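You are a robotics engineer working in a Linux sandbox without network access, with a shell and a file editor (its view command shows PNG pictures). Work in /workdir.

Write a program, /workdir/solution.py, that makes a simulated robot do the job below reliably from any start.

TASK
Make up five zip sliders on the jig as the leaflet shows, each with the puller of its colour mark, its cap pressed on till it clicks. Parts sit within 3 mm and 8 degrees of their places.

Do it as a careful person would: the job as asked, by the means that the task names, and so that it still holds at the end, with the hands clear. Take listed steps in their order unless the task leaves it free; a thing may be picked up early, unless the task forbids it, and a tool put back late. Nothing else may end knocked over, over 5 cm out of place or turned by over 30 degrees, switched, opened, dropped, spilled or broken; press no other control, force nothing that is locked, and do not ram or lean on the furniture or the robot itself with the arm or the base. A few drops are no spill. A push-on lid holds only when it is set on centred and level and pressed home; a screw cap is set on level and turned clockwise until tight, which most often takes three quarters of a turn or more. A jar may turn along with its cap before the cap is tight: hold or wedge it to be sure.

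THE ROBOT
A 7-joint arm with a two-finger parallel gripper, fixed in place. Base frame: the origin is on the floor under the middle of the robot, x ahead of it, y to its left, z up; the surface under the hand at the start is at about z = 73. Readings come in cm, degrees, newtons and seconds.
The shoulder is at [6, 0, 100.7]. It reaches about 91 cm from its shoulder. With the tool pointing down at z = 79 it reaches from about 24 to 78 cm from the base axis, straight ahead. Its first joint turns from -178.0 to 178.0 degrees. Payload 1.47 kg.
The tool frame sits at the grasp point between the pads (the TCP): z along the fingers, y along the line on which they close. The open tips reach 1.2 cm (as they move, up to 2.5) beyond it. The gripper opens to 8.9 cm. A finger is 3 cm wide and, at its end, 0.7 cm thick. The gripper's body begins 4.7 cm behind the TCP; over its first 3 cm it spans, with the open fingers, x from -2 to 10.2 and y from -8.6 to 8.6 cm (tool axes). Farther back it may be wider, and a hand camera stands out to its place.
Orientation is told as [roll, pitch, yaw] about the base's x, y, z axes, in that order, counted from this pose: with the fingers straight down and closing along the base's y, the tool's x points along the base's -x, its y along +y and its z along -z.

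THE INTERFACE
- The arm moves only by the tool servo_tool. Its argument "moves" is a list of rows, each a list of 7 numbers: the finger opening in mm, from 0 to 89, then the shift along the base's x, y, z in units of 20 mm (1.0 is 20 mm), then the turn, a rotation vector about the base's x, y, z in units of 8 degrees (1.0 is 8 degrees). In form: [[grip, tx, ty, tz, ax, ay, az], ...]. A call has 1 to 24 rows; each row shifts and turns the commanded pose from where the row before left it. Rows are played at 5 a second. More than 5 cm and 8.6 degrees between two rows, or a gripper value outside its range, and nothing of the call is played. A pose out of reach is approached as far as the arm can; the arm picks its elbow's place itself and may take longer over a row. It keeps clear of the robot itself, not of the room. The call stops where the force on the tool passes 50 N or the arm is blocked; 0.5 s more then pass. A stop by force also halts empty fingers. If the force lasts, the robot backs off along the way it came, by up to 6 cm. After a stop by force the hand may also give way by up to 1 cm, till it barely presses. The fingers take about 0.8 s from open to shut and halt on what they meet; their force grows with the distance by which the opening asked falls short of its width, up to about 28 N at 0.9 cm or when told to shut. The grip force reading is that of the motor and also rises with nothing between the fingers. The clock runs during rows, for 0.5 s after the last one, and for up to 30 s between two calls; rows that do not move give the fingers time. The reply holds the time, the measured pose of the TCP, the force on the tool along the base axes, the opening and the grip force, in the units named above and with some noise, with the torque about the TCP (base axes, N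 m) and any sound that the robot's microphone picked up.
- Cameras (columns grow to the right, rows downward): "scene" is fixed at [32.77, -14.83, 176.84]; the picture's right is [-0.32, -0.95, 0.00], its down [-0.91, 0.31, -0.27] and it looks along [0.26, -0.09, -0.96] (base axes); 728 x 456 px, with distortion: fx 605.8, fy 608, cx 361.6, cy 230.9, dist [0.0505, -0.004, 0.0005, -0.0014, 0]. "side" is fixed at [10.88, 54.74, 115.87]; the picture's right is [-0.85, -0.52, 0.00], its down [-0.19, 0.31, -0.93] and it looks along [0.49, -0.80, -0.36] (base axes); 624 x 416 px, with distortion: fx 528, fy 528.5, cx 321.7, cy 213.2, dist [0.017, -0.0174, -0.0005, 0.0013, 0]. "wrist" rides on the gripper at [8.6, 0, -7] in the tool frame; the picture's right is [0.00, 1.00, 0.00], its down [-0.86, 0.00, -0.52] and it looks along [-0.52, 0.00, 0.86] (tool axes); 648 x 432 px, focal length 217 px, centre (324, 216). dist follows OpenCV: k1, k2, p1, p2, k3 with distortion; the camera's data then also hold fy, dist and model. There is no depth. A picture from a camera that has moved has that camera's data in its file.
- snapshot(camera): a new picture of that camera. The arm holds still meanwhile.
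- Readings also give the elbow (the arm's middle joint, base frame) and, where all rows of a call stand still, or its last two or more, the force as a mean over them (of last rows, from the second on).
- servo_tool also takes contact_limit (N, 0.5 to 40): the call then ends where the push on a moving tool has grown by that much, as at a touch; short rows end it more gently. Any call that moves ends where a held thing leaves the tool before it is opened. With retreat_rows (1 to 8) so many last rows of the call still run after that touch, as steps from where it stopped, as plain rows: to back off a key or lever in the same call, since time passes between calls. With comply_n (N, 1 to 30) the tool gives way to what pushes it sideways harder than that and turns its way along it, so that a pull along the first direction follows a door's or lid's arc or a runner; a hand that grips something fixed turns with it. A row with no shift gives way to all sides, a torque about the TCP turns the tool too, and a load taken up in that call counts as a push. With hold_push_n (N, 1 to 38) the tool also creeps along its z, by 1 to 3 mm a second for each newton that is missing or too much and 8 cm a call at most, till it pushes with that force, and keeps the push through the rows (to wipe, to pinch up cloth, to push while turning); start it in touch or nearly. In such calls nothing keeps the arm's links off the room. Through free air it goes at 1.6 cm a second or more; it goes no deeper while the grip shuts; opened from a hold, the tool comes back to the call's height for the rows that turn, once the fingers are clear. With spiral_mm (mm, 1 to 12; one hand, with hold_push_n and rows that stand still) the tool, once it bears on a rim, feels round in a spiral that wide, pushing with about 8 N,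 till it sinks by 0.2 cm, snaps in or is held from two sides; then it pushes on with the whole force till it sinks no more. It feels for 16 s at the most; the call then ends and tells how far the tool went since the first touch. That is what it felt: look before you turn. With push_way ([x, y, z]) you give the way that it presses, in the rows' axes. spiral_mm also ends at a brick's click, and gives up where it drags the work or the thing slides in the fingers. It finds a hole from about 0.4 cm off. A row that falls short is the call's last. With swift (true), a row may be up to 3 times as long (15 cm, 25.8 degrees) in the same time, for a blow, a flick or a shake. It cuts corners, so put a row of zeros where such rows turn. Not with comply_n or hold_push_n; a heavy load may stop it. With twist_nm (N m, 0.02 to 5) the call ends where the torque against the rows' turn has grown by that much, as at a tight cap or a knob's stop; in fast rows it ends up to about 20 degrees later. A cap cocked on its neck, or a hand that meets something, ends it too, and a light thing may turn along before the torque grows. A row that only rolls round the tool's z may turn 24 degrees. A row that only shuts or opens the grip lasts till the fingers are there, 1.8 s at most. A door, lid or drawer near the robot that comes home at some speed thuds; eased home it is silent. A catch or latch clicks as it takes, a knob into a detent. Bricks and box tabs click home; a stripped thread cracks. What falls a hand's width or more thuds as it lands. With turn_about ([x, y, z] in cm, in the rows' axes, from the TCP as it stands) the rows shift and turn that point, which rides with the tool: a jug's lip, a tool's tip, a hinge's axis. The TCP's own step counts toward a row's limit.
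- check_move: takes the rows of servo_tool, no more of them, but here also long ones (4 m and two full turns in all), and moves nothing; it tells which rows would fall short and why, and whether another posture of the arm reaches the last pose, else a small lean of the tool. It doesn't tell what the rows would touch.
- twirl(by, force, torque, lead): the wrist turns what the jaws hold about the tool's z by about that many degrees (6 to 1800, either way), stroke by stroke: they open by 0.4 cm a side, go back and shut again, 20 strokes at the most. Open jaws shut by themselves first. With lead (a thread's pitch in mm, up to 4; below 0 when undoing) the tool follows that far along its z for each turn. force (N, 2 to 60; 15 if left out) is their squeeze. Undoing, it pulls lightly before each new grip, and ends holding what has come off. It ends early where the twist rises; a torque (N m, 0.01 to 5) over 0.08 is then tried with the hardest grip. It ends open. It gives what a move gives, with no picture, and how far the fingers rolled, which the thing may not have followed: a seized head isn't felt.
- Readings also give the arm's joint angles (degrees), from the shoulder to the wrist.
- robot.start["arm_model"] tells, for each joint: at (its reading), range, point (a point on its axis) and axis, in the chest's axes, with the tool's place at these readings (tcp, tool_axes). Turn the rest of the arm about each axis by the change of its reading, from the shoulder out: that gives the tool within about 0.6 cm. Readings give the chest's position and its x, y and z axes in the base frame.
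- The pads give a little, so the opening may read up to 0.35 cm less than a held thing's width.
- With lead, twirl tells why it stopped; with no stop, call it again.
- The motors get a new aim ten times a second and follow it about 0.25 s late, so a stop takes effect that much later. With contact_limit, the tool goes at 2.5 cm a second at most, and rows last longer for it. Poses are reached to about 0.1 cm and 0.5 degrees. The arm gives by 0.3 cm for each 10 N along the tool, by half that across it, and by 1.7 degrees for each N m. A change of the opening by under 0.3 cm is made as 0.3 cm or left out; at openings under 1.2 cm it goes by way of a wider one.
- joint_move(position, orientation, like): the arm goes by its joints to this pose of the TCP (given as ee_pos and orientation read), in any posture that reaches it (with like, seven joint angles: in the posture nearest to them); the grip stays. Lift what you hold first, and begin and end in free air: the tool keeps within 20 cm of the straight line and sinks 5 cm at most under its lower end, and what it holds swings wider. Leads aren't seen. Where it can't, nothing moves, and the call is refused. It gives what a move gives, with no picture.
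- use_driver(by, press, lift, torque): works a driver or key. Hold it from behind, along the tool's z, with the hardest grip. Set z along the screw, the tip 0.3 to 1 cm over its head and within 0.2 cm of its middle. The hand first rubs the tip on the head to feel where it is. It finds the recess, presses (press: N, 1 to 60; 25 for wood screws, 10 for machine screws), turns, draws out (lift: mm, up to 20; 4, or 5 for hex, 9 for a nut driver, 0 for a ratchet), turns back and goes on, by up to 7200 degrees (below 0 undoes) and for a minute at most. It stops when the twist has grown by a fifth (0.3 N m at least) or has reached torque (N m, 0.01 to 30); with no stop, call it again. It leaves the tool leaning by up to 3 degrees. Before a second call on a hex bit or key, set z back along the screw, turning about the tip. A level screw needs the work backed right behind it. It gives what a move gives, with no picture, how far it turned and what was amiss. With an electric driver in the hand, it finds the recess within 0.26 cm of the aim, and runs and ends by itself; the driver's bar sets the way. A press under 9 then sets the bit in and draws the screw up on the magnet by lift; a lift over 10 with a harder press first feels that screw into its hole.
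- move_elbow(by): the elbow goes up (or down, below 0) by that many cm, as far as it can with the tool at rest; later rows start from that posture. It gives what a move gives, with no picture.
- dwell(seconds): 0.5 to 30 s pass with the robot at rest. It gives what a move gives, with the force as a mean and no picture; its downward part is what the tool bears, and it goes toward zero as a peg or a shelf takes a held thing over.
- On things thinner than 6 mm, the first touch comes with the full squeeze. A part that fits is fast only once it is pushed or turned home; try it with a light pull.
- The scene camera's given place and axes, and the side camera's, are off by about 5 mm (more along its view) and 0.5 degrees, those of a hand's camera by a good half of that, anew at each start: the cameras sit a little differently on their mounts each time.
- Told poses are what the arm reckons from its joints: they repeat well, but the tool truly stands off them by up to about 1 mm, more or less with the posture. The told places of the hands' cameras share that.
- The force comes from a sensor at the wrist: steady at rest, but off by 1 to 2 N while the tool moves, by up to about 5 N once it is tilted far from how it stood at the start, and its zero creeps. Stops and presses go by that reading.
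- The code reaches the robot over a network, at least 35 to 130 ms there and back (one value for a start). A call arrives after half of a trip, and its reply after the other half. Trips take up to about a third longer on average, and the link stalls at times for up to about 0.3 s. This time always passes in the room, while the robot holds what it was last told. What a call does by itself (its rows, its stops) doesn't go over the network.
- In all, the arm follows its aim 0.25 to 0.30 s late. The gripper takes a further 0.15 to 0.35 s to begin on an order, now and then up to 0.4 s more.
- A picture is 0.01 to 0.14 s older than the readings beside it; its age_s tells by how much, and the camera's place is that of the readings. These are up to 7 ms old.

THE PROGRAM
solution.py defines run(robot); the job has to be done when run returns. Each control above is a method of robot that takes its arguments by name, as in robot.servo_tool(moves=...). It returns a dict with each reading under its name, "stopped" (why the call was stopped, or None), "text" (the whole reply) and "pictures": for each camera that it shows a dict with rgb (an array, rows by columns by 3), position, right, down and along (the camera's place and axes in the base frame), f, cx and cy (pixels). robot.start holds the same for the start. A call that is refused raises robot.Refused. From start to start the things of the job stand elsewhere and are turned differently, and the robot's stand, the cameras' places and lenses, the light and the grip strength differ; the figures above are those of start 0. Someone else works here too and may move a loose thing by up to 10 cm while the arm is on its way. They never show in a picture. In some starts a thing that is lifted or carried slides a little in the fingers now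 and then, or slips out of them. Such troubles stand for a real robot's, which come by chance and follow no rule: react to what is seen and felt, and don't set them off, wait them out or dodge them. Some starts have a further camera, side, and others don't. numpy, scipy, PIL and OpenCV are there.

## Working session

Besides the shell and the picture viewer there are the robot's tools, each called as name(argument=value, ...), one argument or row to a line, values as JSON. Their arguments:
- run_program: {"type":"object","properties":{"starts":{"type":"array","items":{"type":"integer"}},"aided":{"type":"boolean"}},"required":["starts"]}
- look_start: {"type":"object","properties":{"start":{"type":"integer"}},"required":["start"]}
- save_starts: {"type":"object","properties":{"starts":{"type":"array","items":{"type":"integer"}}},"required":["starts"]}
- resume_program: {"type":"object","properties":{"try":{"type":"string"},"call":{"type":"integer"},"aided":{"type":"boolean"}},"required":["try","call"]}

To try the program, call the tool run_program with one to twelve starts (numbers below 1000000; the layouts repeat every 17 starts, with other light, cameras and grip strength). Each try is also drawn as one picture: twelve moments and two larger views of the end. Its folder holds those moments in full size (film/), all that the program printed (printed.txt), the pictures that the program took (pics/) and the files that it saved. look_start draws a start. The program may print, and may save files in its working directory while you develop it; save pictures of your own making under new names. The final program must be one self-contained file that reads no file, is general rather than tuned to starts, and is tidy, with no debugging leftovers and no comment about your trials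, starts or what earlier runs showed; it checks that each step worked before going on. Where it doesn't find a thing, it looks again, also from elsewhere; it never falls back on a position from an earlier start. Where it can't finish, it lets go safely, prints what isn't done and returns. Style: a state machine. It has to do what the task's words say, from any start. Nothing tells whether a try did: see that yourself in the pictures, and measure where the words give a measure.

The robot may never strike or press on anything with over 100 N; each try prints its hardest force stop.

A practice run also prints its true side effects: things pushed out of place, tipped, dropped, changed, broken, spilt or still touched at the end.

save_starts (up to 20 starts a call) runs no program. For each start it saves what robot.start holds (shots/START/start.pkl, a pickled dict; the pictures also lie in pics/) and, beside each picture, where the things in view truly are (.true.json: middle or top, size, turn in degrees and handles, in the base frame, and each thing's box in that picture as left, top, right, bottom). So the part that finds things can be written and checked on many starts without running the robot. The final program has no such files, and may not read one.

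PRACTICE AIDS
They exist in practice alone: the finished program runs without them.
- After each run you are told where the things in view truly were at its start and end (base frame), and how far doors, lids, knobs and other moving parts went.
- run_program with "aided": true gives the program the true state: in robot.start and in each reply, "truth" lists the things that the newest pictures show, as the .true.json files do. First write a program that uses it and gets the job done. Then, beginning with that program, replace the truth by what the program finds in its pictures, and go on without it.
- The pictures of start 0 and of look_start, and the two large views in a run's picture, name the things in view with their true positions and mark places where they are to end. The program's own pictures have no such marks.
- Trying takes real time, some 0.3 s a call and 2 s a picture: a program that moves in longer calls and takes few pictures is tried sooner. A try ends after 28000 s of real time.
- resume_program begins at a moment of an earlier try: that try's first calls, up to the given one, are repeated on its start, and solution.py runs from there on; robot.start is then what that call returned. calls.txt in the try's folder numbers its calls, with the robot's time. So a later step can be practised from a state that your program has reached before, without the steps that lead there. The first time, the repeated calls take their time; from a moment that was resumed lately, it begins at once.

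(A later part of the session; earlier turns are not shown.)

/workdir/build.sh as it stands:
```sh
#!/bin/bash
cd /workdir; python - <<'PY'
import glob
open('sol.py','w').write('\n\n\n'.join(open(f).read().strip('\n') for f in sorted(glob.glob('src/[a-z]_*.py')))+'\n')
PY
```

run_program(
  starts=[126,127,128,129,130,131,132,133,134,135,136,137],
)

```text
start 126: the program ran to its end; ended at 889 s after 625 calls; force stops 0; side effects: none; picture: runs/035_start126/film.png
truly, at the start (base frame, cm): zip slider middle [48.1, -30.1, 74.8], turned 158.0 degrees; red enamel puller middle [52.7, -48.9, 74.8], turned -87.0 degrees; zip slider middle [69.8, 13.4, 74.8], turned -64.0 degrees; yellow enamel puller middle [63.7, -43.5, 74.8], turned -91.0 degrees; zip slider middle [62.2, 5.0, 74.8], turned 40.0 degrees; green enamel puller middle [52.7, -54.9, 74.8], turned -88.0 degrees; zip slider middle [46.2, 8.7, 74.5], turned -175.0 degrees; blue enamel puller middle [52.7, -43.0, 74.8], turned -90.0 degrees; zip slider middle [49.7, 16.3, 73.9], turned -87.0 degrees; orange enamel puller middle [63.7, -50.4, 74.8], turned -88.0 degrees; slider cap middle [74.3, -12.1, 73.4], turned -101.0 degrees; slider cap middle [71.4, 7.1, 74.3], turned -11.0 degrees; slider cap middle [50.6, -20.3, 74.3], turned 18.0 degrees; slider cap middle [69.0, -24.1, 74.3], turned 118.0 degrees; slider cap middle [57.1, 6.3, 74.3], turned -97.0 degrees; slider jig middle [59.3, -22.5, 74.8], turned -90.0 degrees
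truly, at the end (base frame, cm): zip slider middle [59.1, -17.0, 75.6], turned -90.0 degrees; red enamel puller middle [61.6, -11.2, 75.9], turned -89.0 degrees; zip slider middle [59.1, -22.6, 75.6], turned -90.0 degrees; yellow enamel puller middle [61.5, -16.9, 75.9], turned -90.0 degrees; zip slider middle [59.1, -11.3, 75.6], turned -90.0 degrees; green enamel puller middle [61.5, -22.6, 75.9], turned -90.0 degrees; zip slider middle [59.1, -33.8, 75.6], turned -90.0 degrees; blue enamel puller middle [61.5, -28.1, 75.9], turned -89.0 degrees; zip slider middle [59.1, -28.1, 75.6], turned -90.0 degrees; orange enamel puller middle [61.5, -33.7, 75.9], turned -90.0 degrees; slider cap middle [59.2, -28.1, 76.6], turned 90.0 degrees; slider cap middle [59.2, -33.8, 76.6], turned 90.0 degrees; slider cap middle [59.2, -11.3, 76.6], turned 90.0 degrees; slider cap middle [59.2, -22.6, 76.6], turned 91.0 degrees; slider cap middle [59.2, -17.0, 76.6], turned -90.0 degrees; slider jig middle [59.4, -22.5, 74.8], turned -90.0 degrees
t=889 pics=117 said=2 |  || All five zip sliders are made up.

start 127: the program ran to its end; ended at 917 s after 605 calls; force stops 0; side effects: none; picture: runs/035_start127/film.png
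truly, at the start (base frame, cm): zip slider middle [46.1, -0.7, 74.4], turned -28.0 degrees; red enamel puller middle [52.7, -38.9, 74.8], turned -87.0 degrees; zip slider middle [48.0, -6.0, 74.8], turned -53.0 degrees; yellow enamel puller middle [63.7, -33.5, 74.8], turned -91.0 degrees; zip slider middle [57.6, 15.2, 74.8], turned 56.0 degrees; green enamel puller middle [52.7, -44.9, 74.8], turned -88.0 degrees; zip slider middle [65.0, 23.7, 74.8], turned -110.0 degrees; blue enamel puller middle [52.7, -33.0, 74.8], turned -90.0 degrees; zip slider middle [72.0, 21.3, 74.8], turned -75.0 degrees; orange enamel puller middle [63.7, -40.4, 74.8], turned -88.0 degrees; slider cap middle [75.1, -20.0, 73.4], turned 156.0 degrees; slider cap middle [47.1, 17.1, 74.3], turned 91.0 degrees; slider cap middle [73.6, 12.2, 74.0], turned 93.0 degrees; slider cap middle [69.7, -9.6, 74.3], turned -134.0 degrees; slider cap middle [56.9, 9.0, 74.3], turned -78.0 degrees; slider jig middle [59.3, -12.5, 74.8], turned -90.0 degrees
truly, at the end (base frame, cm): zip slider middle [59.1, -12.6, 75.6], turned -90.0 degrees; red enamel puller middle [61.5, -1.2, 75.9], turned -90.0 degrees; zip slider middle [59.1, -7.0, 75.6], turned -90.0 degrees; yellow enamel puller middle [61.5, -6.9, 75.9], turned -90.0 degrees; zip slider middle [59.1, -1.3, 75.6], turned -90.0 degrees; green enamel puller middle [61.5, -12.5, 75.9], turned -90.0 degrees; zip slider middle [59.1, -18.2, 75.6], turned -90.0 degrees; blue enamel puller middle [61.5, -18.2, 75.9], turned -90.0 degrees; zip slider middle [59.2, -23.8, 75.6], turned -90.0 degrees; orange enamel puller middle [61.5, -23.8, 75.9], turned -90.0 degrees; slider cap middle [59.2, -12.6, 76.6], turned 90.0 degrees; slider cap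 middle [59.2, -18.2, 76.6], turned 90.0 degrees; slider cap middle [59.3, -23.8, 76.6], turned 90.0 degrees; slider cap middle [59.2, -1.3, 76.6], turned -90.0 degrees; slider cap middle [59.2, -7.0, 76.6], turned -90.0 degrees; slider jig middle [59.4, -12.5, 74.8], turned -90.0 degrees
t=917 pics=106 said=1 |  || All five zip sliders are made up.

start 128: the program ran to its end; ended at 976 s after 671 calls; force stops 0; side effects: none; picture: runs/035_start128/film.png
truly, at the start (base frame, cm): zip slider middle [62.8, 26.2, 74.4], turned 69.0 degrees; red enamel puller middle [52.7, -38.9, 74.8], turned -87.0 degrees; zip slider middle [46.0, -4.0, 74.3], turned 10.0 degrees; yellow enamel puller middle [63.7, -33.5, 74.8], turned -91.0 degrees; zip slider middle [69.3, 12.4, 74.8], turned 162.0 degrees; green enamel puller middle [52.7, -44.9, 74.8], turned -88.0 degrees; zip slider middle [48.1, 10.0, 74.8], turned -36.0 degrees; blue enamel puller middle [52.7, -33.0, 74.8], turned -90.0 degrees; zip slider middle [49.6, 1.3, 74.8], turned 102.0 degrees; orange enamel puller middle [63.7, -40.4, 74.8], turned -88.0 degrees; slider cap middle [70.1, 2.4, 74.3], turned 64.0 degrees; slider cap middle [70.9, 22.8, 74.3], turned -34.0 degrees; slider cap middle [56.4, 24.4, 74.3], turned -73.0 degrees; slider cap middle [74.1, -17.0, 73.9], turned 124.0 degrees; slider cap middle [55.7, 18.4, 74.3], turned 158.0 degrees; slider jig middle [59.3, -12.5, 74.8], turned -90.0 degrees
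truly, at the end (base frame, cm): zip slider middle [59.1, -23.7, 75.6], turned -90.0 degrees; red enamel puller middle [61.4, -1.3, 75.9], turned -89.0 degrees; zip slider middle [59.1, -12.5, 75.6], turned -90.0 degrees; yellow enamel puller middle [61.6, -6.9, 75.9], turned -90.0 degrees; zip slider middle [59.1, -18.2, 75.6], turned -88.0 degrees; green enamel puller middle [61.6, -12.5, 75.9], turned -90.0 degrees; zip slider middle [59.1, -1.3, 75.6], turned -89.0 degrees; blue enamel puller middle [61.4, -18.1, 75.9], turned -90.0 degrees; zip slider middle [59.1, -6.9, 75.6], turned -90.0 degrees; orange enamel puller middle [61.7, -23.7, 75.9], turned -90.0 degrees; slider cap middle [59.2, -6.9, 76.6], turned 90.0 degrees; slider cap middle [59.2, -23.7, 76.6], turned -90.0 degrees; slider cap middle [59.2, -18.2, 76.6], turned -90.0 degrees; slider cap middle [59.2, -1.3, 76.6], turned 89.0 degrees; slider cap middle [59.2, -12.5, 76.6], turned 90.0 degrees; slider jig middle [59.4, -12.5, 74.8], turned -90.0 degrees
t=976 pics=119 said=4 |  || All five zip sliders are made up.

start 129: the program ran to its end; ended at 789 s after 555 calls; force stops 0; side effects: none; picture: runs/035_start129/film.png
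truly, at the start (base frame, cm): zip slider middle [51.3, 21.3, 74.8], turned 92.0 degrees; red enamel puller middle [52.7, -28.9, 74.8], turned -87.0 degrees; zip slider middle [61.1, 27.9, 74.8], turned 146.0 degrees; yellow enamel puller middle [63.7, -23.5, 74.8], turned -91.0 degrees; zip slider middle [47.3, 5.8, 74.8], turned -28.0 degrees; green enamel puller middle [52.7, -34.9, 74.8], turned -88.0 degrees; zip slider middle [46.1, -9.1, 74.4], turned 10.0 degrees; blue enamel puller middle [52.7, -23.0, 74.8], turned -90.0 degrees; zip slider middle [46.0, 23.3, 74.5], turned -133.0 degrees; orange enamel puller middle [63.7, -30.4, 74.8], turned -88.0 degrees; slider cap middle [72.5, 16.2, 74.3], turned -136.0 degrees; slider cap middle [48.7, 17.3, 74.3], turned 64.0 degrees; slider cap middle [61.9, 35.5, 74.1], turned -169.0 degrees; slider cap middle [72.1, 2.9, 74.3], turned -116.0 degrees; slider cap middle [50.6, 31.1, 74.3], turned -90.0 degrees
truly, at the end (base frame, cm): zip slider middle [59.1, -2.5, 75.6], turned -88.0 degrees; red enamel puller middle [61.4, 8.7, 75.9], turned -90.0 degrees; zip slider middle [59.1, -8.1, 75.6], turned -90.0 degrees; yellow enamel puller middle [61.5, 3.2, 75.9], turned -90.0 degrees; zip slider middle [59.1, 3.1, 75.6], turned -90.0 degrees; green enamel puller middle [61.6, -2.5, 75.9], turned -89.0 degrees; zip slider middle [59.1, -13.7, 75.6], turned -90.0 degrees; blue enamel puller middle [61.6, -8.0, 75.9], turned -90.0 degrees; zip slider middle [59.1, 8.7, 75.6], turned -90.0 degrees; orange enamel puller middle [61.6, -13.6, 75.9], turned -89.0 degrees; slider cap middle [59.2, -2.5, 76.6], turned 89.0 degrees; slider cap middle [59.2, 3.1, 76.6], turned 89.0 degrees; slider cap middle [59.2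, -13.7, 76.6], turned 90.0 degrees; slider cap middle [59.2, 8.7, 76.6], turned 90.0 degrees; slider cap middle [59.2, -8.1, 76.6], turned -90.0 degrees; slider jig middle [59.4, -2.5, 74.8], turned -90.0 degrees
t=789 pics=103 said=2 |  || All five zip sliders are made up.

start 130: the program ran to its end; ended at 884 s after 611 calls; force stops 0; side effects: none; picture: runs/035_start130/film.png
truly, at the start (base frame, cm): zip slider middle [70.9, 9.5, 74.8], turned 101.0 degrees; red enamel puller middle [52.7, -38.9, 74.8], turned -87.0 degrees; zip slider middle [74.1, 17.6, 74.3], turned -12.0 degrees; yellow enamel puller middle [63.7, -33.5, 74.8], turned -91.0 degrees; zip slider middle [45.9, 21.4, 74.4], turned -37.0 degrees; green enamel puller middle [52.7, -44.9, 74.8], turned -88.0 degrees; zip slider middle [46.4, -9.8, 74.6], turned 118.0 degrees; blue enamel puller middle [52.7, -33.0, 74.8], turned -90.0 degrees; zip slider middle [59.8, 12.2, 74.8], turned 172.0 degrees; orange enamel puller middle [63.7, -40.4, 74.8], turned -88.0 degrees; slider cap middle [72.2, -7.6, 74.3], turned -96.0 degrees; slider cap middle [61.6, 22.2, 74.3], turned -147.0 degrees; slider cap middle [53.3, 5.1, 74.3], turned 12.0 degrees; slider cap middle [71.0, -2.0, 74.3], turned -151.0 degrees; slider cap middle [67.1, 14.7, 74.3], turned -104.0 degrees; slider jig middle [59.3, -12.5, 74.8], turned -90.0 degrees
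truly, at the end (base frame, cm): zip slider middle [59.1, -12.6, 75.6], turned -90.0 degrees; red enamel puller middle [61.4, -1.3, 75.9], turned -89.0 degrees; zip slider middle [59.1, -23.8, 75.6], turned -90.0 degrees; yellow enamel puller middle [61.4, -7.0, 75.9], turned -89.0 degrees; zip slider middle [59.1, -18.2, 75.6], turned -88.0 degrees; green enamel puller middle [61.5, -12.5, 75.9], turned -89.0 degrees; zip slider middle [59.1, -7.0, 75.6], turned -89.0 degrees; blue enamel puller middle [61.5, -18.0, 75.9], turned -90.0 degrees; zip slider middle [59.1, -1.3, 75.6], turned -91.0 degrees; orange enamel puller middle [61.5, -23.7, 75.9], turned -90.0 degrees; slider cap middle [59.2, -12.5, 76.6], turned 91.0 degrees; slider cap middle [59.2, -23.8, 76.6], turned -90.0 degrees; slider cap middle [59.2, -1.3, 76.6], turned 91.0 degrees; slider cap middle [59.2, -7.0, 76.6], turned -90.0 degrees; slider cap middle [59.2, -18.2, 76.6], turned -91.0 degrees; slider jig middle [59.4, -12.5, 74.8], turned -90.0 degrees
t=884 pics=111 said=1 |  || All five zip sliders are made up.

start 131: the program ran to its end; ended at 853 s after 596 calls; force stops 0; side effects: none; picture: runs/035_start131/film.png
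truly, at the start (base frame, cm): zip slider middle [53.8, -13.1, 74.8], turned -74.0 degrees; red enamel puller middle [57.7, -38.9, 74.8], turned -87.0 degrees; zip slider middle [52.4, 26.5, 74.3], turned 124.0 degrees; yellow enamel puller middle [68.7, -33.5, 74.8], turned -91.0 degrees; zip slider middle [66.9, 26.1, 74.4], turned 54.0 degrees; green enamel puller middle [57.7, -44.9, 74.8], turned -88.0 degrees; zip slider middle [75.3, 22.4, 74.8], turned -149.0 degrees; blue enamel puller middle [57.7, -33.0, 74.8], turned -90.0 degrees; zip slider middle [53.9, 5.3, 74.8], turned 79.0 degrees; orange enamel puller middle [68.7, -40.4, 74.8], turned -88.0 degrees; slider cap middle [74.1, -10.3, 74.3], turned 132.0 degrees; slider cap middle [61.8, 11.5, 74.3], turned -42.0 degrees; slider cap middle [60.3, 20.5, 74.3], turned -116.0 degrees; slider cap middle [74.3, -16.6, 74.3], turned -161.0 degrees; slider cap middle [66.1, 17.0, 74.3], turned 28.0 degrees
truly, at the end (base frame, cm): zip slider middle [64.1, -6.9, 75.6], turned -90.0 degrees; red enamel puller middle [66.5, -1.2, 75.9], turned -90.0 degrees; zip slider middle [64.1, -18.1, 75.6], turned -90.0 degrees; yellow enamel puller middle [66.5, -6.9, 75.9], turned -89.0 degrees; zip slider middle [64.1, -12.6, 75.6], turned -90.0 degrees; green enamel puller middle [66.6, -12.5, 75.9], turned -90.0 degrees; zip slider middle [64.1, -23.8, 75.6], turned -90.0 degrees; blue enamel puller middle [66.6, -18.1, 75.9], turned -91.0 degrees; zip slider middle [64.1, -1.3, 75.6], turned -90.0 degrees; orange enamel puller middle [66.5, -23.8, 75.9], turned -90.0 degrees; slider cap middle [64.2, -1.3, 76.6], turned 90.0 degrees; slider cap middle [64.2, -6.9, 76.6], turned -90.0 degrees; slider cap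 middle [64.2, -23.8, 76.6], turned -90.0 degrees; slider cap middle [64.2, -12.6, 76.6], turned -90.0 degrees; slider cap middle [64.2, -18.1, 76.6], turned 90.0 degrees; slider jig middle [64.4, -12.5, 74.8], turned -90.0 degrees
t=853 pics=110 said=2 |  || All five zip sliders are made up.

start 132: the program ran to its end; ended at 934 s after 623 calls; force stops 0; side effects: none; picture: runs/035_start132/film.png
truly, at the start (base frame, cm): zip slider middle [56.4, 12.6, 74.8], turned 76.0 degrees; red enamel puller middle [52.7, -38.9, 74.8], turned -87.0 degrees; zip slider middle [46.2, -4.6, 74.5], turned 116.0 degrees; yellow enamel puller middle [63.7, -33.5, 74.8], turned -91.0 degrees; zip slider middle [65.5, 26.4, 74.4], turned 165.0 degrees; green enamel puller middle [52.7, -44.9, 74.8], turned -88.0 degrees; zip slider middle [45.9, 11.0, 74.4], turned 79.0 degrees; blue enamel puller middle [52.7, -33.0, 74.8], turned -90.0 degrees; zip slider middle [50.3, 25.5, 74.6], turned 22.0 degrees; orange enamel puller middle [63.7, -40.4, 74.8], turned -88.0 degrees; slider cap middle [70.1, -5.3, 74.3], turned 161.0 degrees; slider cap middle [46.4, 15.3, 74.0], turned -126.0 degrees; slider cap middle [65.0, 21.4, 74.3], turned 19.0 degrees; slider cap middle [73.7, 5.4, 74.0], turned -88.0 degrees; slider cap middle [71.5, 17.8, 74.3], turned 74.0 degrees
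truly, at the end (base frame, cm): zip slider middle [59.1, -12.5, 75.6], turned -90.0 degrees; red enamel puller middle [61.5, -1.2, 75.9], turned -90.0 degrees; zip slider middle [59.1, -6.9, 75.6], turned -90.0 degrees; yellow enamel puller middle [61.5, -6.9, 75.9], turned -90.0 degrees; zip slider middle [59.1, -18.1, 75.6], turned -91.0 degrees; green enamel puller middle [61.5, -12.5, 75.9], turned -90.0 degrees; zip slider middle [59.1, -1.3, 75.6], turned -90.0 degrees; blue enamel puller middle [61.5, -18.1, 75.9], turned -90.0 degrees; zip slider middle [59.1, -23.8, 75.6], turned -89.0 degrees; orange enamel puller middle [61.5, -23.8, 75.9], turned -90.0 degrees; slider cap middle [59.2, -1.3, 76.6], turned 90.0 degrees; slider cap middle [59.2, -6.9, 76.6], turned -90.0 degrees; slider cap middle [59.2, -23.8, 76.6], turned -90.0 degrees; slider cap middle [59.2, -12.5, 76.6], turned 91.0 degrees; slider cap middle [59.2, -18.1, 76.6], turned 91.0 degrees; slider jig middle [59.4, -12.5, 74.8], turned -90.0 degrees
t=934 pics=112 said=1 |  || All five zip sliders are made up.

start 133: the program ran to its end; ended at 789 s after 545 calls; force stops 0; side effects: none; picture: runs/035_start133/film.png
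truly, at the start (base frame, cm): zip slider middle [63.9, 23.7, 74.8], turned -75.0 degrees; red enamel puller middle [52.7, -38.9, 74.8], turned -87.0 degrees; zip slider middle [69.5, 24.9, 74.8], turned 31.0 degrees; yellow enamel puller middle [63.7, -33.5, 74.8], turned -91.0 degrees; zip slider middle [62.5, 13.2, 74.8], turned -20.0 degrees; green enamel puller middle [52.7, -44.9, 74.8], turned -88.0 degrees; zip slider middle [57.8, 7.5, 74.8], turned -109.0 degrees; blue enamel puller middle [52.7, -33.0, 74.8], turned -90.0 degrees; zip slider middle [45.5, 16.5, 74.3], turned -111.0 degrees; orange enamel puller middle [63.7, -40.4, 74.8], turned -88.0 degrees; slider cap middle [70.9, -0.1, 74.3], turned 139.0 degrees; slider cap middle [48.4, 2.0, 74.3], turned 18.0 degrees; slider cap middle [54.1, 23.8, 74.3], turned -44.0 degrees; slider cap middle [74.0, -18.7, 73.9], turned 117.0 degrees; slider cap middle [45.7, 12.5, 73.4], turned -115.0 degrees; slider jig middle [59.3, -12.5, 74.8], turned -90.0 degrees
truly, at the end (base frame, cm): zip slider middle [59.1, -12.5, 75.6], turned -90.0 degrees; red enamel puller middle [61.5, -1.2, 75.9], turned -90.0 degrees; zip slider middle [59.1, -18.2, 75.6], turned -89.0 degrees; yellow enamel puller middle [61.5, -6.8, 75.9], turned -90.0 degrees; zip slider middle [59.1, -6.9, 75.6], turned -90.0 degrees; green enamel puller middle [61.5, -12.4, 75.9], turned -90.0 degrees; zip slider middle [59.1, -1.3, 75.6], turned -90.0 degrees; blue enamel puller middle [61.5, -18.1, 75.9], turned -89.0 degrees; zip slider middle [59.1, -23.8, 75.6], turned -90.0 degrees; orange enamel puller middle [61.5, -23.7, 75.9], turned -90.0 degrees; slider cap middle [59.2, -12.5, 76.6], turned 90.0 degrees; slider cap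 middle [59.2, -1.3, 76.6], turned 89.0 degrees; slider cap middle [59.2, -23.8, 76.6], turned -91.0 degrees; slider cap middle [59.2, -18.2, 76.6], turned -90.0 degrees; slider cap middle [59.2, -6.9, 76.6], turned -90.0 degrees; slider jig middle [59.4, -12.5, 74.8], turned -90.0 degrees
t=789 pics=103 said=1 |  || All five zip sliders are made up.

start 134: the program ran to its end; ended at 889 s after 577 calls; force stops 0; side effects: none; picture: runs/035_start134/film.png
truly, at the start (base frame, cm): zip slider middle [52.2, -1.5, 74.8], turned 60.0 degrees; red enamel puller middle [57.7, -28.9, 74.8], turned -87.0 degrees; zip slider middle [51.4, 35.6, 74.4], turned 138.0 degrees; yellow enamel puller middle [68.7, -23.5, 74.8], turned -91.0 degrees; zip slider middle [68.5, 20.4, 74.8], turned 2.0 degrees; green enamel puller middle [57.7, -34.9, 74.8], turned -88.0 degrees; zip slider middle [51.5, 18.3, 74.6], turned 121.0 degrees; blue enamel puller middle [57.7, -23.0, 74.8], turned -90.0 degrees; zip slider middle [62.3, 27.6, 74.8], turned -168.0 degrees; orange enamel puller middle [68.7, -30.4, 74.8], turned -88.0 degrees; slider cap middle [75.2, 13.1, 74.3], turned -93.0 degrees; slider cap middle [73.9, 19.9, 74.3], turned 76.0 degrees; slider cap middle [52.4, 12.1, 74.3], turned -34.0 degrees; slider cap middle [73.7, -10.1, 74.3], turned 136.0 degrees; slider cap middle [67.6, 36.9, 73.4], turned -76.0 degrees; slider jig middle [64.3, -2.5, 74.8], turned -90.0 degrees
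truly, at the end (base frame, cm): zip slider middle [64.1, 3.1, 75.6], turned -89.0 degrees; red enamel puller middle [66.6, 8.9, 75.9], turned -90.0 degrees; zip slider middle [64.1, -13.7, 75.6], turned -90.0 degrees; yellow enamel puller middle [66.6, 3.1, 75.9], turned -90.0 degrees; zip slider middle [64.1, -2.5, 75.6], turned -90.0 degrees; green enamel puller middle [66.6, -2.4, 75.9], turned -89.0 degrees; zip slider middle [64.1, 8.7, 75.6], turned -90.0 degrees; blue enamel puller middle [66.5, -8.1, 75.9], turned -90.0 degrees; zip slider middle [64.1, -8.1, 75.6], turned -91.0 degrees; orange enamel puller middle [66.6, -13.7, 75.9], turned -90.0 degrees; slider cap middle [64.2, -2.5, 76.6], turned 90.0 degrees; slider cap middle [64.2, -8.1, 76.6], turned 89.0 degrees; slider cap middle [64.2, 3.1, 76.6], turned -90.0 degrees; slider cap middle [64.2, 8.7, 76.6], turned 89.0 degrees; slider cap middle [64.2, -13.7, 76.6], turned -90.0 degrees; slider jig middle [64.4, -2.5, 74.8], turned -90.0 degrees
t=889 pics=105 said=1 |  || All five zip sliders are made up.

start 135: the program ran to its end; ended at 871 s after 586 calls; force stops 0; side effects: none; picture: runs/035_start135/film.png
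truly, at the start (base frame, cm): zip slider middle [51.2, 9.3, 74.8], turned -94.0 degrees; red enamel puller middle [52.7, -48.9, 74.8], turned -87.0 degrees; zip slider middle [49.3, -21.8, 74.8], turned -169.0 degrees; yellow enamel puller middle [63.7, -43.5, 74.8], turned -91.0 degrees; zip slider middle [68.7, 11.5, 74.8], turned 56.0 degrees; green enamel puller middle [52.7, -54.9, 74.8], turned -88.0 degrees; zip slider middle [49.3, -15.2, 74.8], turned 93.0 degrees; blue enamel puller middle [52.7, -43.0, 74.8], turned -90.0 degrees; zip slider middle [59.5, 13.1, 74.8], turned 174.0 degrees; orange enamel puller middle [63.7, -50.4, 74.8], turned -88.0 degrees; slider cap middle [71.8, -11.9, 74.3], turned 175.0 degrees; slider cap middle [47.6, -12.1, 74.3], turned -94.0 degrees; slider cap middle [45.4, 3.0, 73.4], turned -5.0 degrees; slider cap middle [64.5, -3.5, 74.3], turned -146.0 degrees; slider cap middle [53.0, 4.3, 74.3], turned 154.0 degrees
truly, at the end (base frame, cm): zip slider middle [59.1, -11.3, 75.6], turned -91.0 degrees; red enamel puller middle [61.5, -11.2, 75.9], turned -90.0 degrees; zip slider middle [59.1, -22.6, 75.6], turned -90.0 degrees; yellow enamel puller middle [61.5, -16.9, 75.9], turned -90.0 degrees; zip slider middle [59.1, -33.8, 75.6], turned -90.0 degrees; green enamel puller middle [61.6, -22.5, 75.9], turned -90.0 degrees; zip slider middle [59.1, -17.0, 75.6], turned -90.0 degrees; blue enamel puller middle [61.6, -28.0, 75.9], turned -90.0 degrees; zip slider middle [59.1, -28.2, 75.6], turned -90.0 degrees; orange enamel puller middle [61.5, -33.7, 75.9], turned -90.0 degrees; slider cap middle [59.2, -22.6, 76.6], turned -90.0 degrees; slider cap middle [59.2, -11.3, 76.6], turned -90.0 degrees; slider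 cap middle [59.2, -33.8, 76.6], turned 90.0 degrees; slider cap middle [59.2, -17.0, 76.6], turned -91.0 degrees; slider cap middle [59.2, -28.2, 76.6], turned 90.0 degrees; slider jig middle [59.4, -22.5, 74.8], turned -90.0 degrees
t=871 pics=109 said=1 |  || All five zip sliders are made up.

start 136: the program ran to its end; ended at 882 s after 628 calls; force stops 0; side effects: none; picture: runs/035_start136/film.png
truly, at the start (base frame, cm): zip slider middle [65.1, 3.3, 74.8], turned -85.0 degrees; red enamel puller middle [52.7, -48.9, 74.8], turned -87.0 degrees; zip slider middle [48.0, 15.5, 74.6], turned -29.0 degrees; yellow enamel puller middle [63.7, -43.5, 74.8], turned -91.0 degrees; zip slider middle [69.7, 14.7, 74.8], turned 62.0 degrees; green enamel puller middle [52.7, -54.9, 74.8], turned -88.0 degrees; zip slider middle [49.6, -27.2, 74.8], turned 101.0 degrees; blue enamel puller middle [52.7, -43.0, 74.8], turned -90.0 degrees; zip slider middle [57.7, 12.1, 74.8], turned 120.0 degrees; orange enamel puller middle [63.7, -50.4, 74.8], turned -88.0 degrees; slider cap middle [72.4, -8.2, 74.3], turned -156.0 degrees; slider cap middle [69.6, 0.1, 74.3], turned -112.0 degrees; slider cap middle [57.3, 0.0, 74.3], turned 38.0 degrees; slider cap middle [74.3, -22.0, 73.4], turned 64.0 degrees; slider cap middle [49.9, -6.9, 74.3], turned 97.0 degrees; slider jig middle [59.3, -22.5, 74.8], turned -90.0 degrees
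truly, at the end (base frame, cm): zip slider middle [59.1, -22.6, 75.6], turned -90.0 degrees; red enamel puller middle [61.5, -11.2, 75.9], turned -90.0 degrees; zip slider middle [59.1, -33.8, 75.6], turned -90.0 degrees; yellow enamel puller middle [61.5, -16.9, 75.9], turned -90.0 degrees; zip slider middle [59.1, -28.2, 75.6], turned -89.0 degrees; green enamel puller middle [61.6, -22.5, 75.9], turned -90.0 degrees; zip slider middle [59.1, -17.0, 75.6], turned -90.0 degrees; blue enamel puller middle [61.5, -28.1, 75.9], turned -89.0 degrees; zip slider middle [59.1, -11.4, 75.6], turned -90.0 degrees; orange enamel puller middle [61.5, -33.8, 75.9], turned -89.0 degrees; slider cap middle [59.2, -22.6, 76.6], turned -90.0 degrees; slider cap middle [59.2, -33.8, 76.6], turned -90.0 degrees; slider cap middle [59.2, -17.0, 76.6], turned 90.0 degrees; slider cap middle [59.2, -28.2, 76.6], turned -90.0 degrees; slider cap middle [59.2, -11.4, 76.6], turned 90.0 degrees; slider jig middle [59.4, -22.5, 74.8], turned -90.0 degrees
t=882 pics=114 said=1 |  || All five zip sliders are made up.

start 137: the program ran to its end; ended at 932 s after 642 calls; force stops 0; side effects: none; picture: runs/035_start137/film.png
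truly, at the start (base frame, cm): zip slider middle [62.3, 34.1, 74.8], turned -44.0 degrees; red enamel puller middle [57.7, -23.9, 74.8], turned -87.0 degrees; zip slider middle [65.2, 40.7, 74.5], turned -176.0 degrees; yellow enamel puller middle [68.7, -18.5, 74.8], turned -91.0 degrees; zip slider middle [51.4, 9.4, 74.6], turned -108.0 degrees; green enamel puller middle [57.7, -29.9, 74.8], turned -88.0 degrees; zip slider middle [56.3, 24.3, 74.8], turned -66.0 degrees; blue enamel puller middle [57.7, -18.0, 74.8], turned -90.0 degrees; zip slider middle [54.2, 37.2, 74.8], turned 72.0 degrees; orange enamel puller middle [68.7, -25.4, 74.8], turned -88.0 degrees; slider cap middle [67.5, 19.8, 74.3], turned -24.0 degrees; slider cap middle [71.4, 39.7, 74.3], turned 144.0 degrees; slider cap middle [55.0, 30.5, 74.3], turned 135.0 degrees; slider cap middle [77.1, 19.4, 74.3], turned 172.0 degrees; slider cap middle [70.5, 26.1, 74.3], turned -37.0 degrees; slider jig middle [64.3, 2.5, 74.8], turned -90.0 degrees
truly, at the end (base frame, cm): zip slider middle [64.2, -3.1, 75.6], turned -90.0 degrees; red enamel puller middle [66.6, 13.8, 75.9], turned -90.0 degrees; zip slider middle [64.2, -8.7, 75.6], turned -90.0 degrees; yellow enamel puller middle [66.5, 8.1, 75.9], turned -90.0 degrees; zip slider middle [64.1, 8.1, 75.6], turned -90.0 degrees; green enamel puller middle [66.5, 2.6, 75.9], turned -89.0 degrees; zip slider middle [64.1, 2.5, 75.6], turned -90.0 degrees; blue enamel puller middle [66.6, -3.1, 75.9], turned -91.0 degrees; zip slider middle [64.1, 13.7, 75.6], turned -89.0 degrees; orange enamel puller middle [66.6, -8.7, 75.9], turned -89.0 degrees; slider cap middle [64.2, 13.7, 76.6], turned -91.0 degrees; slider cap middle [64.3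, -8.7, 76.6], turned 90.0 degrees; slider cap middle [64.3, -3.1, 76.6], turned 90.0 degrees; slider cap middle [64.2, 2.5, 76.6], turned 90.0 degrees; slider cap middle [64.2, 8.1, 76.6], turned -91.0 degrees; slider jig middle [64.4, 2.5, 74.8], turned -90.0 degrees
t=932 pics=120 said=5 | PICK_UP: the fingers did not shut on the cap || All five zip sliders are made up.
```

```bash
cd /workdir; for r in runs/035_start*; do echo "$r $(grep -c '^SURVEY' $r/log.txt) surveys, $(grep -c '^DRAG_OUT' $r/log.txt) drags, $(grep -c '^PUSH_HOME' $r/log.txt) push, $(grep -c '^STRAIGHTEN' $r/log.txt) straighten, $(grep -c '^TRY_CAP' $r/log.txt) trycap; $(grep '^PRINT' $r/log.txt | grep -v 'All five' | cut -c7- | tr '\n' ';')"; done; grep -h "SIT" runs/035_start128/log.txt | tail -6
```

```text
runs/035_start126 0 surveys, 0 drags, 0 push, 0 straighten, 0 trycap; SET_DOWN: the puller slipped out of the fingers;
runs/035_start127 0 surveys, 0 drags, 0 push, 1 straighten, 0 trycap; 
runs/035_start128 0 surveys, 0 drags, 1 push, 2 straighten, 0 trycap; REGRIP: the slider slipped out of the fingers;REGRIP: the slider slipped out of the fingers;SET_DOWN: the cap slipped out of the fingers;
runs/035_start129 0 surveys, 0 drags, 0 push, 0 straighten, 0 trycap; SET_DOWN: the puller slipped out of the fingers;
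runs/035_start130 0 surveys, 0 drags, 0 push, 1 straighten, 0 trycap; 
runs/035_start131 0 surveys, 0 drags, 0 push, 0 straighten, 0 trycap; SET_DOWN: the slider slipped out of the fingers;
runs/035_start132 0 surveys, 0 drags, 0 push, 0 straighten, 0 trycap; 
runs/035_start133 0 surveys, 0 drags, 0 push, 0 straighten, 0 trycap; 
runs/035_start134 0 surveys, 0 drags, 0 push, 0 straighten, 0 trycap; 
runs/035_start135 0 surveys, 0 drags, 0 push, 0 straighten, 0 trycap; 
runs/035_start136 0 surveys, 0 drags, 0 push, 1 straighten, 0 trycap; 
runs/035_start137 0 surveys, 0 drags, 0 push, 1 straighten, 0 trycap; SET_DOWN: the puller slipped out of the fingers;LAY_ON: the puller slipped out of the fingers;LAY_ON: the puller slipped out of the fingers;PICK_UP: the fingers did not shut on the cap;
  SIT 3 {'slider': (-0.06, -0.05, 1.8), 'puller': (-0.14, 0.02, 0.3), 'cap': (-0.01, -0.04, -0.0)}
  SIT 4 {'slider': (-0.03, -0.04, -0.0), 'puller': (0.07, 0.05, -0.2), 'cap': (0.03, -0.04, -0.7)}
  SIT 0 {'slider': (-0.04, -0.04, 0.7), 'puller': (-0.12, -0.04, 0.7), 'cap': (0.02, -0.05, -1.1)}
  SIT 1 {'slider': (-0.03, -0.06, 0.3), 'puller': (0.03, -0.06, -0.0), 'cap': (0.03, -0.06, -0.2)}
  SIT 2 {'slider': (-0.04, -0.03, -0.2), 'puller': (0.0, 0.07, 0.1), 'cap': (0.07, -0.03, -1.3)}
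  SIT 3 {'slider': (-0.07, -0.05, 2.5), 'puller': (-0.13, 0.02, 0.2), 'cap': (0.01, -0.05, -0.1)}
```

```bash
cd /workdir; ./build.sh; cp sol.py solution.py; cp sol.py sol_v3.py; python -m pyflakes solution.py; awk 'length>110' solution.py; diff sol_v2.py solution.py; grep -n -i -E "open\(|pickle|debug|trial|truth|TODO" solution.py
```

```text
47a48
> EASY_REACH = 69.0
588a590,598
>     def hidden(self, places, eye):
>         """Which places lie under the leaflet, or behind it as seen from a place before it."""
>         places, eye = (carry(inverse(self.leaflet), points) for points in (places, eye))
>         across = places[..., 1:2]
>         beside = np.maximum(abs(across) - LEAFLET_HALF - 0.8, 0)
>         share = beside / np.maximum((across - eye[1]) * np.sign(across), 1e-6)
>         crossing = places + np.minimum(share, 1) * (eye - places)
>         return (share[..., 0] < 1) & (crossing[..., 2] < LEAFLET_SLOPE * (crossing[..., 0] + 0.15))
> 
615,617c625
<     behind, beside, _ = np.moveaxis(carry(inverse(bench.leaflet), grid), -1, 0)
<     seen &= (behind < -0.5) | (abs(beside) > 40 + 1.5 * behind)
<     return grid, cv2.GaussianBlur(rgb, (0, 0), 0.8), seen
---
>     return grid, cv2.GaussianBlur(rgb, (0, 0), 0.8), seen & ~bench.hidden(grid, view.eye)
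1049c1057,1058
<     merit = room - 0.02 * abs(np.linalg.norm(shifts, axis=2) - 4)
---
>     stretch = np.maximum(np.linalg.norm((fit.middle + shifts - SHOULDER)[..., :2], axis=2), EASY_REACH)
>     merit = room - 0.02 * abs(np.linalg.norm(shifts, axis=2) - 4) - 0.05 * (stretch - stretch[:, 0].mean())
1054,1055c1063,1065
<     for by, slide in itertools.product((0, 30, -30, 60, -60, 90, -90), (0, -0.7, 0.7, -1.4, 1.4)):
<         start = pose(top, hand_down(bearing(top) + by)) @ pose((slide, 0, -TIP))
---
>     holds = [(0, slide) for slide in (0, -0.7, 0.7, -1.4, 1.4)] + [(lean, PAD_HALF) for lean in (20, 35, 50)]
>     for by, (lean, slide) in itertools.product((0, 30, -30, 60, -60, 90, -90), holds):
>         start = pose(top, hand_down(bearing(top) + by, lean)) @ pose((slide, 0, -TIP))
1059,1062c1069,1074
<             merits = np.where(np.minimum.accumulate(free, 1), merit - 0.1 * abs(slide), 0)[:, 4:]
<             end = pose(shifts[:, 4:].reshape(-1, 3)[merits.argmax()]) @ start
<             if merits.max() > best and reachable(end):
<                 best, stroke = merits.max(), (start, end)
---
>             merits = np.where(np.minimum.accumulate(free, 1), merit - abs(slide) / 10 - lean / 200, 0)[:, 4:]
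>             for k in np.argsort(-merits, None)[:(merits > best).sum()]:
>                 end = pose(shifts[:, 4:].reshape(-1, 3)[k]) @ start
>                 if reachable(end):
>                     best, stroke = merits.flat[k], (start, end)
>                     break
1220,1221c1232,1233
<         """Slide the finger tips along while they press on something."""
<         self.move(pose(shift) @ self.commanded, 0.5, hold_push_n=force)
---
>         """Slide the finger tips along while they press down on something."""
>         self.move(pose(shift) @ self.commanded, 0.5, hold_push_n=force, push_way=[0, 0, -1])
1468a1481
>         """Look everything over again, and also round both ends of the leaflet."""
1477a1491,1493
>         leaflet = self.bench.leaflet
>         views += [self.look_at(carry(leaflet, (-7, side * (LEAFLET_HALF + 7), 0)), (0, 0, 24),
>                                heading(leaflet[:3, 0]), 25) for side in (1, -1)]
1528,1529c1544,1547
<         views += [self.look_at(ground, (2.5, side * (6.5 if part.kind == 'cap' else 5), 12), facing)
<                   for side in (1, -1)]
---
>         for side in (1, -1):
>             offset = (2.5, side * (6.5 if part.kind == 'cap' else 5), 12)
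>             if not bench.hidden(ground, ground + turn('z', facing) @ offset):
>                 views.append(self.look_at(ground, offset, facing))
python3.13: No module named pyflakes
```

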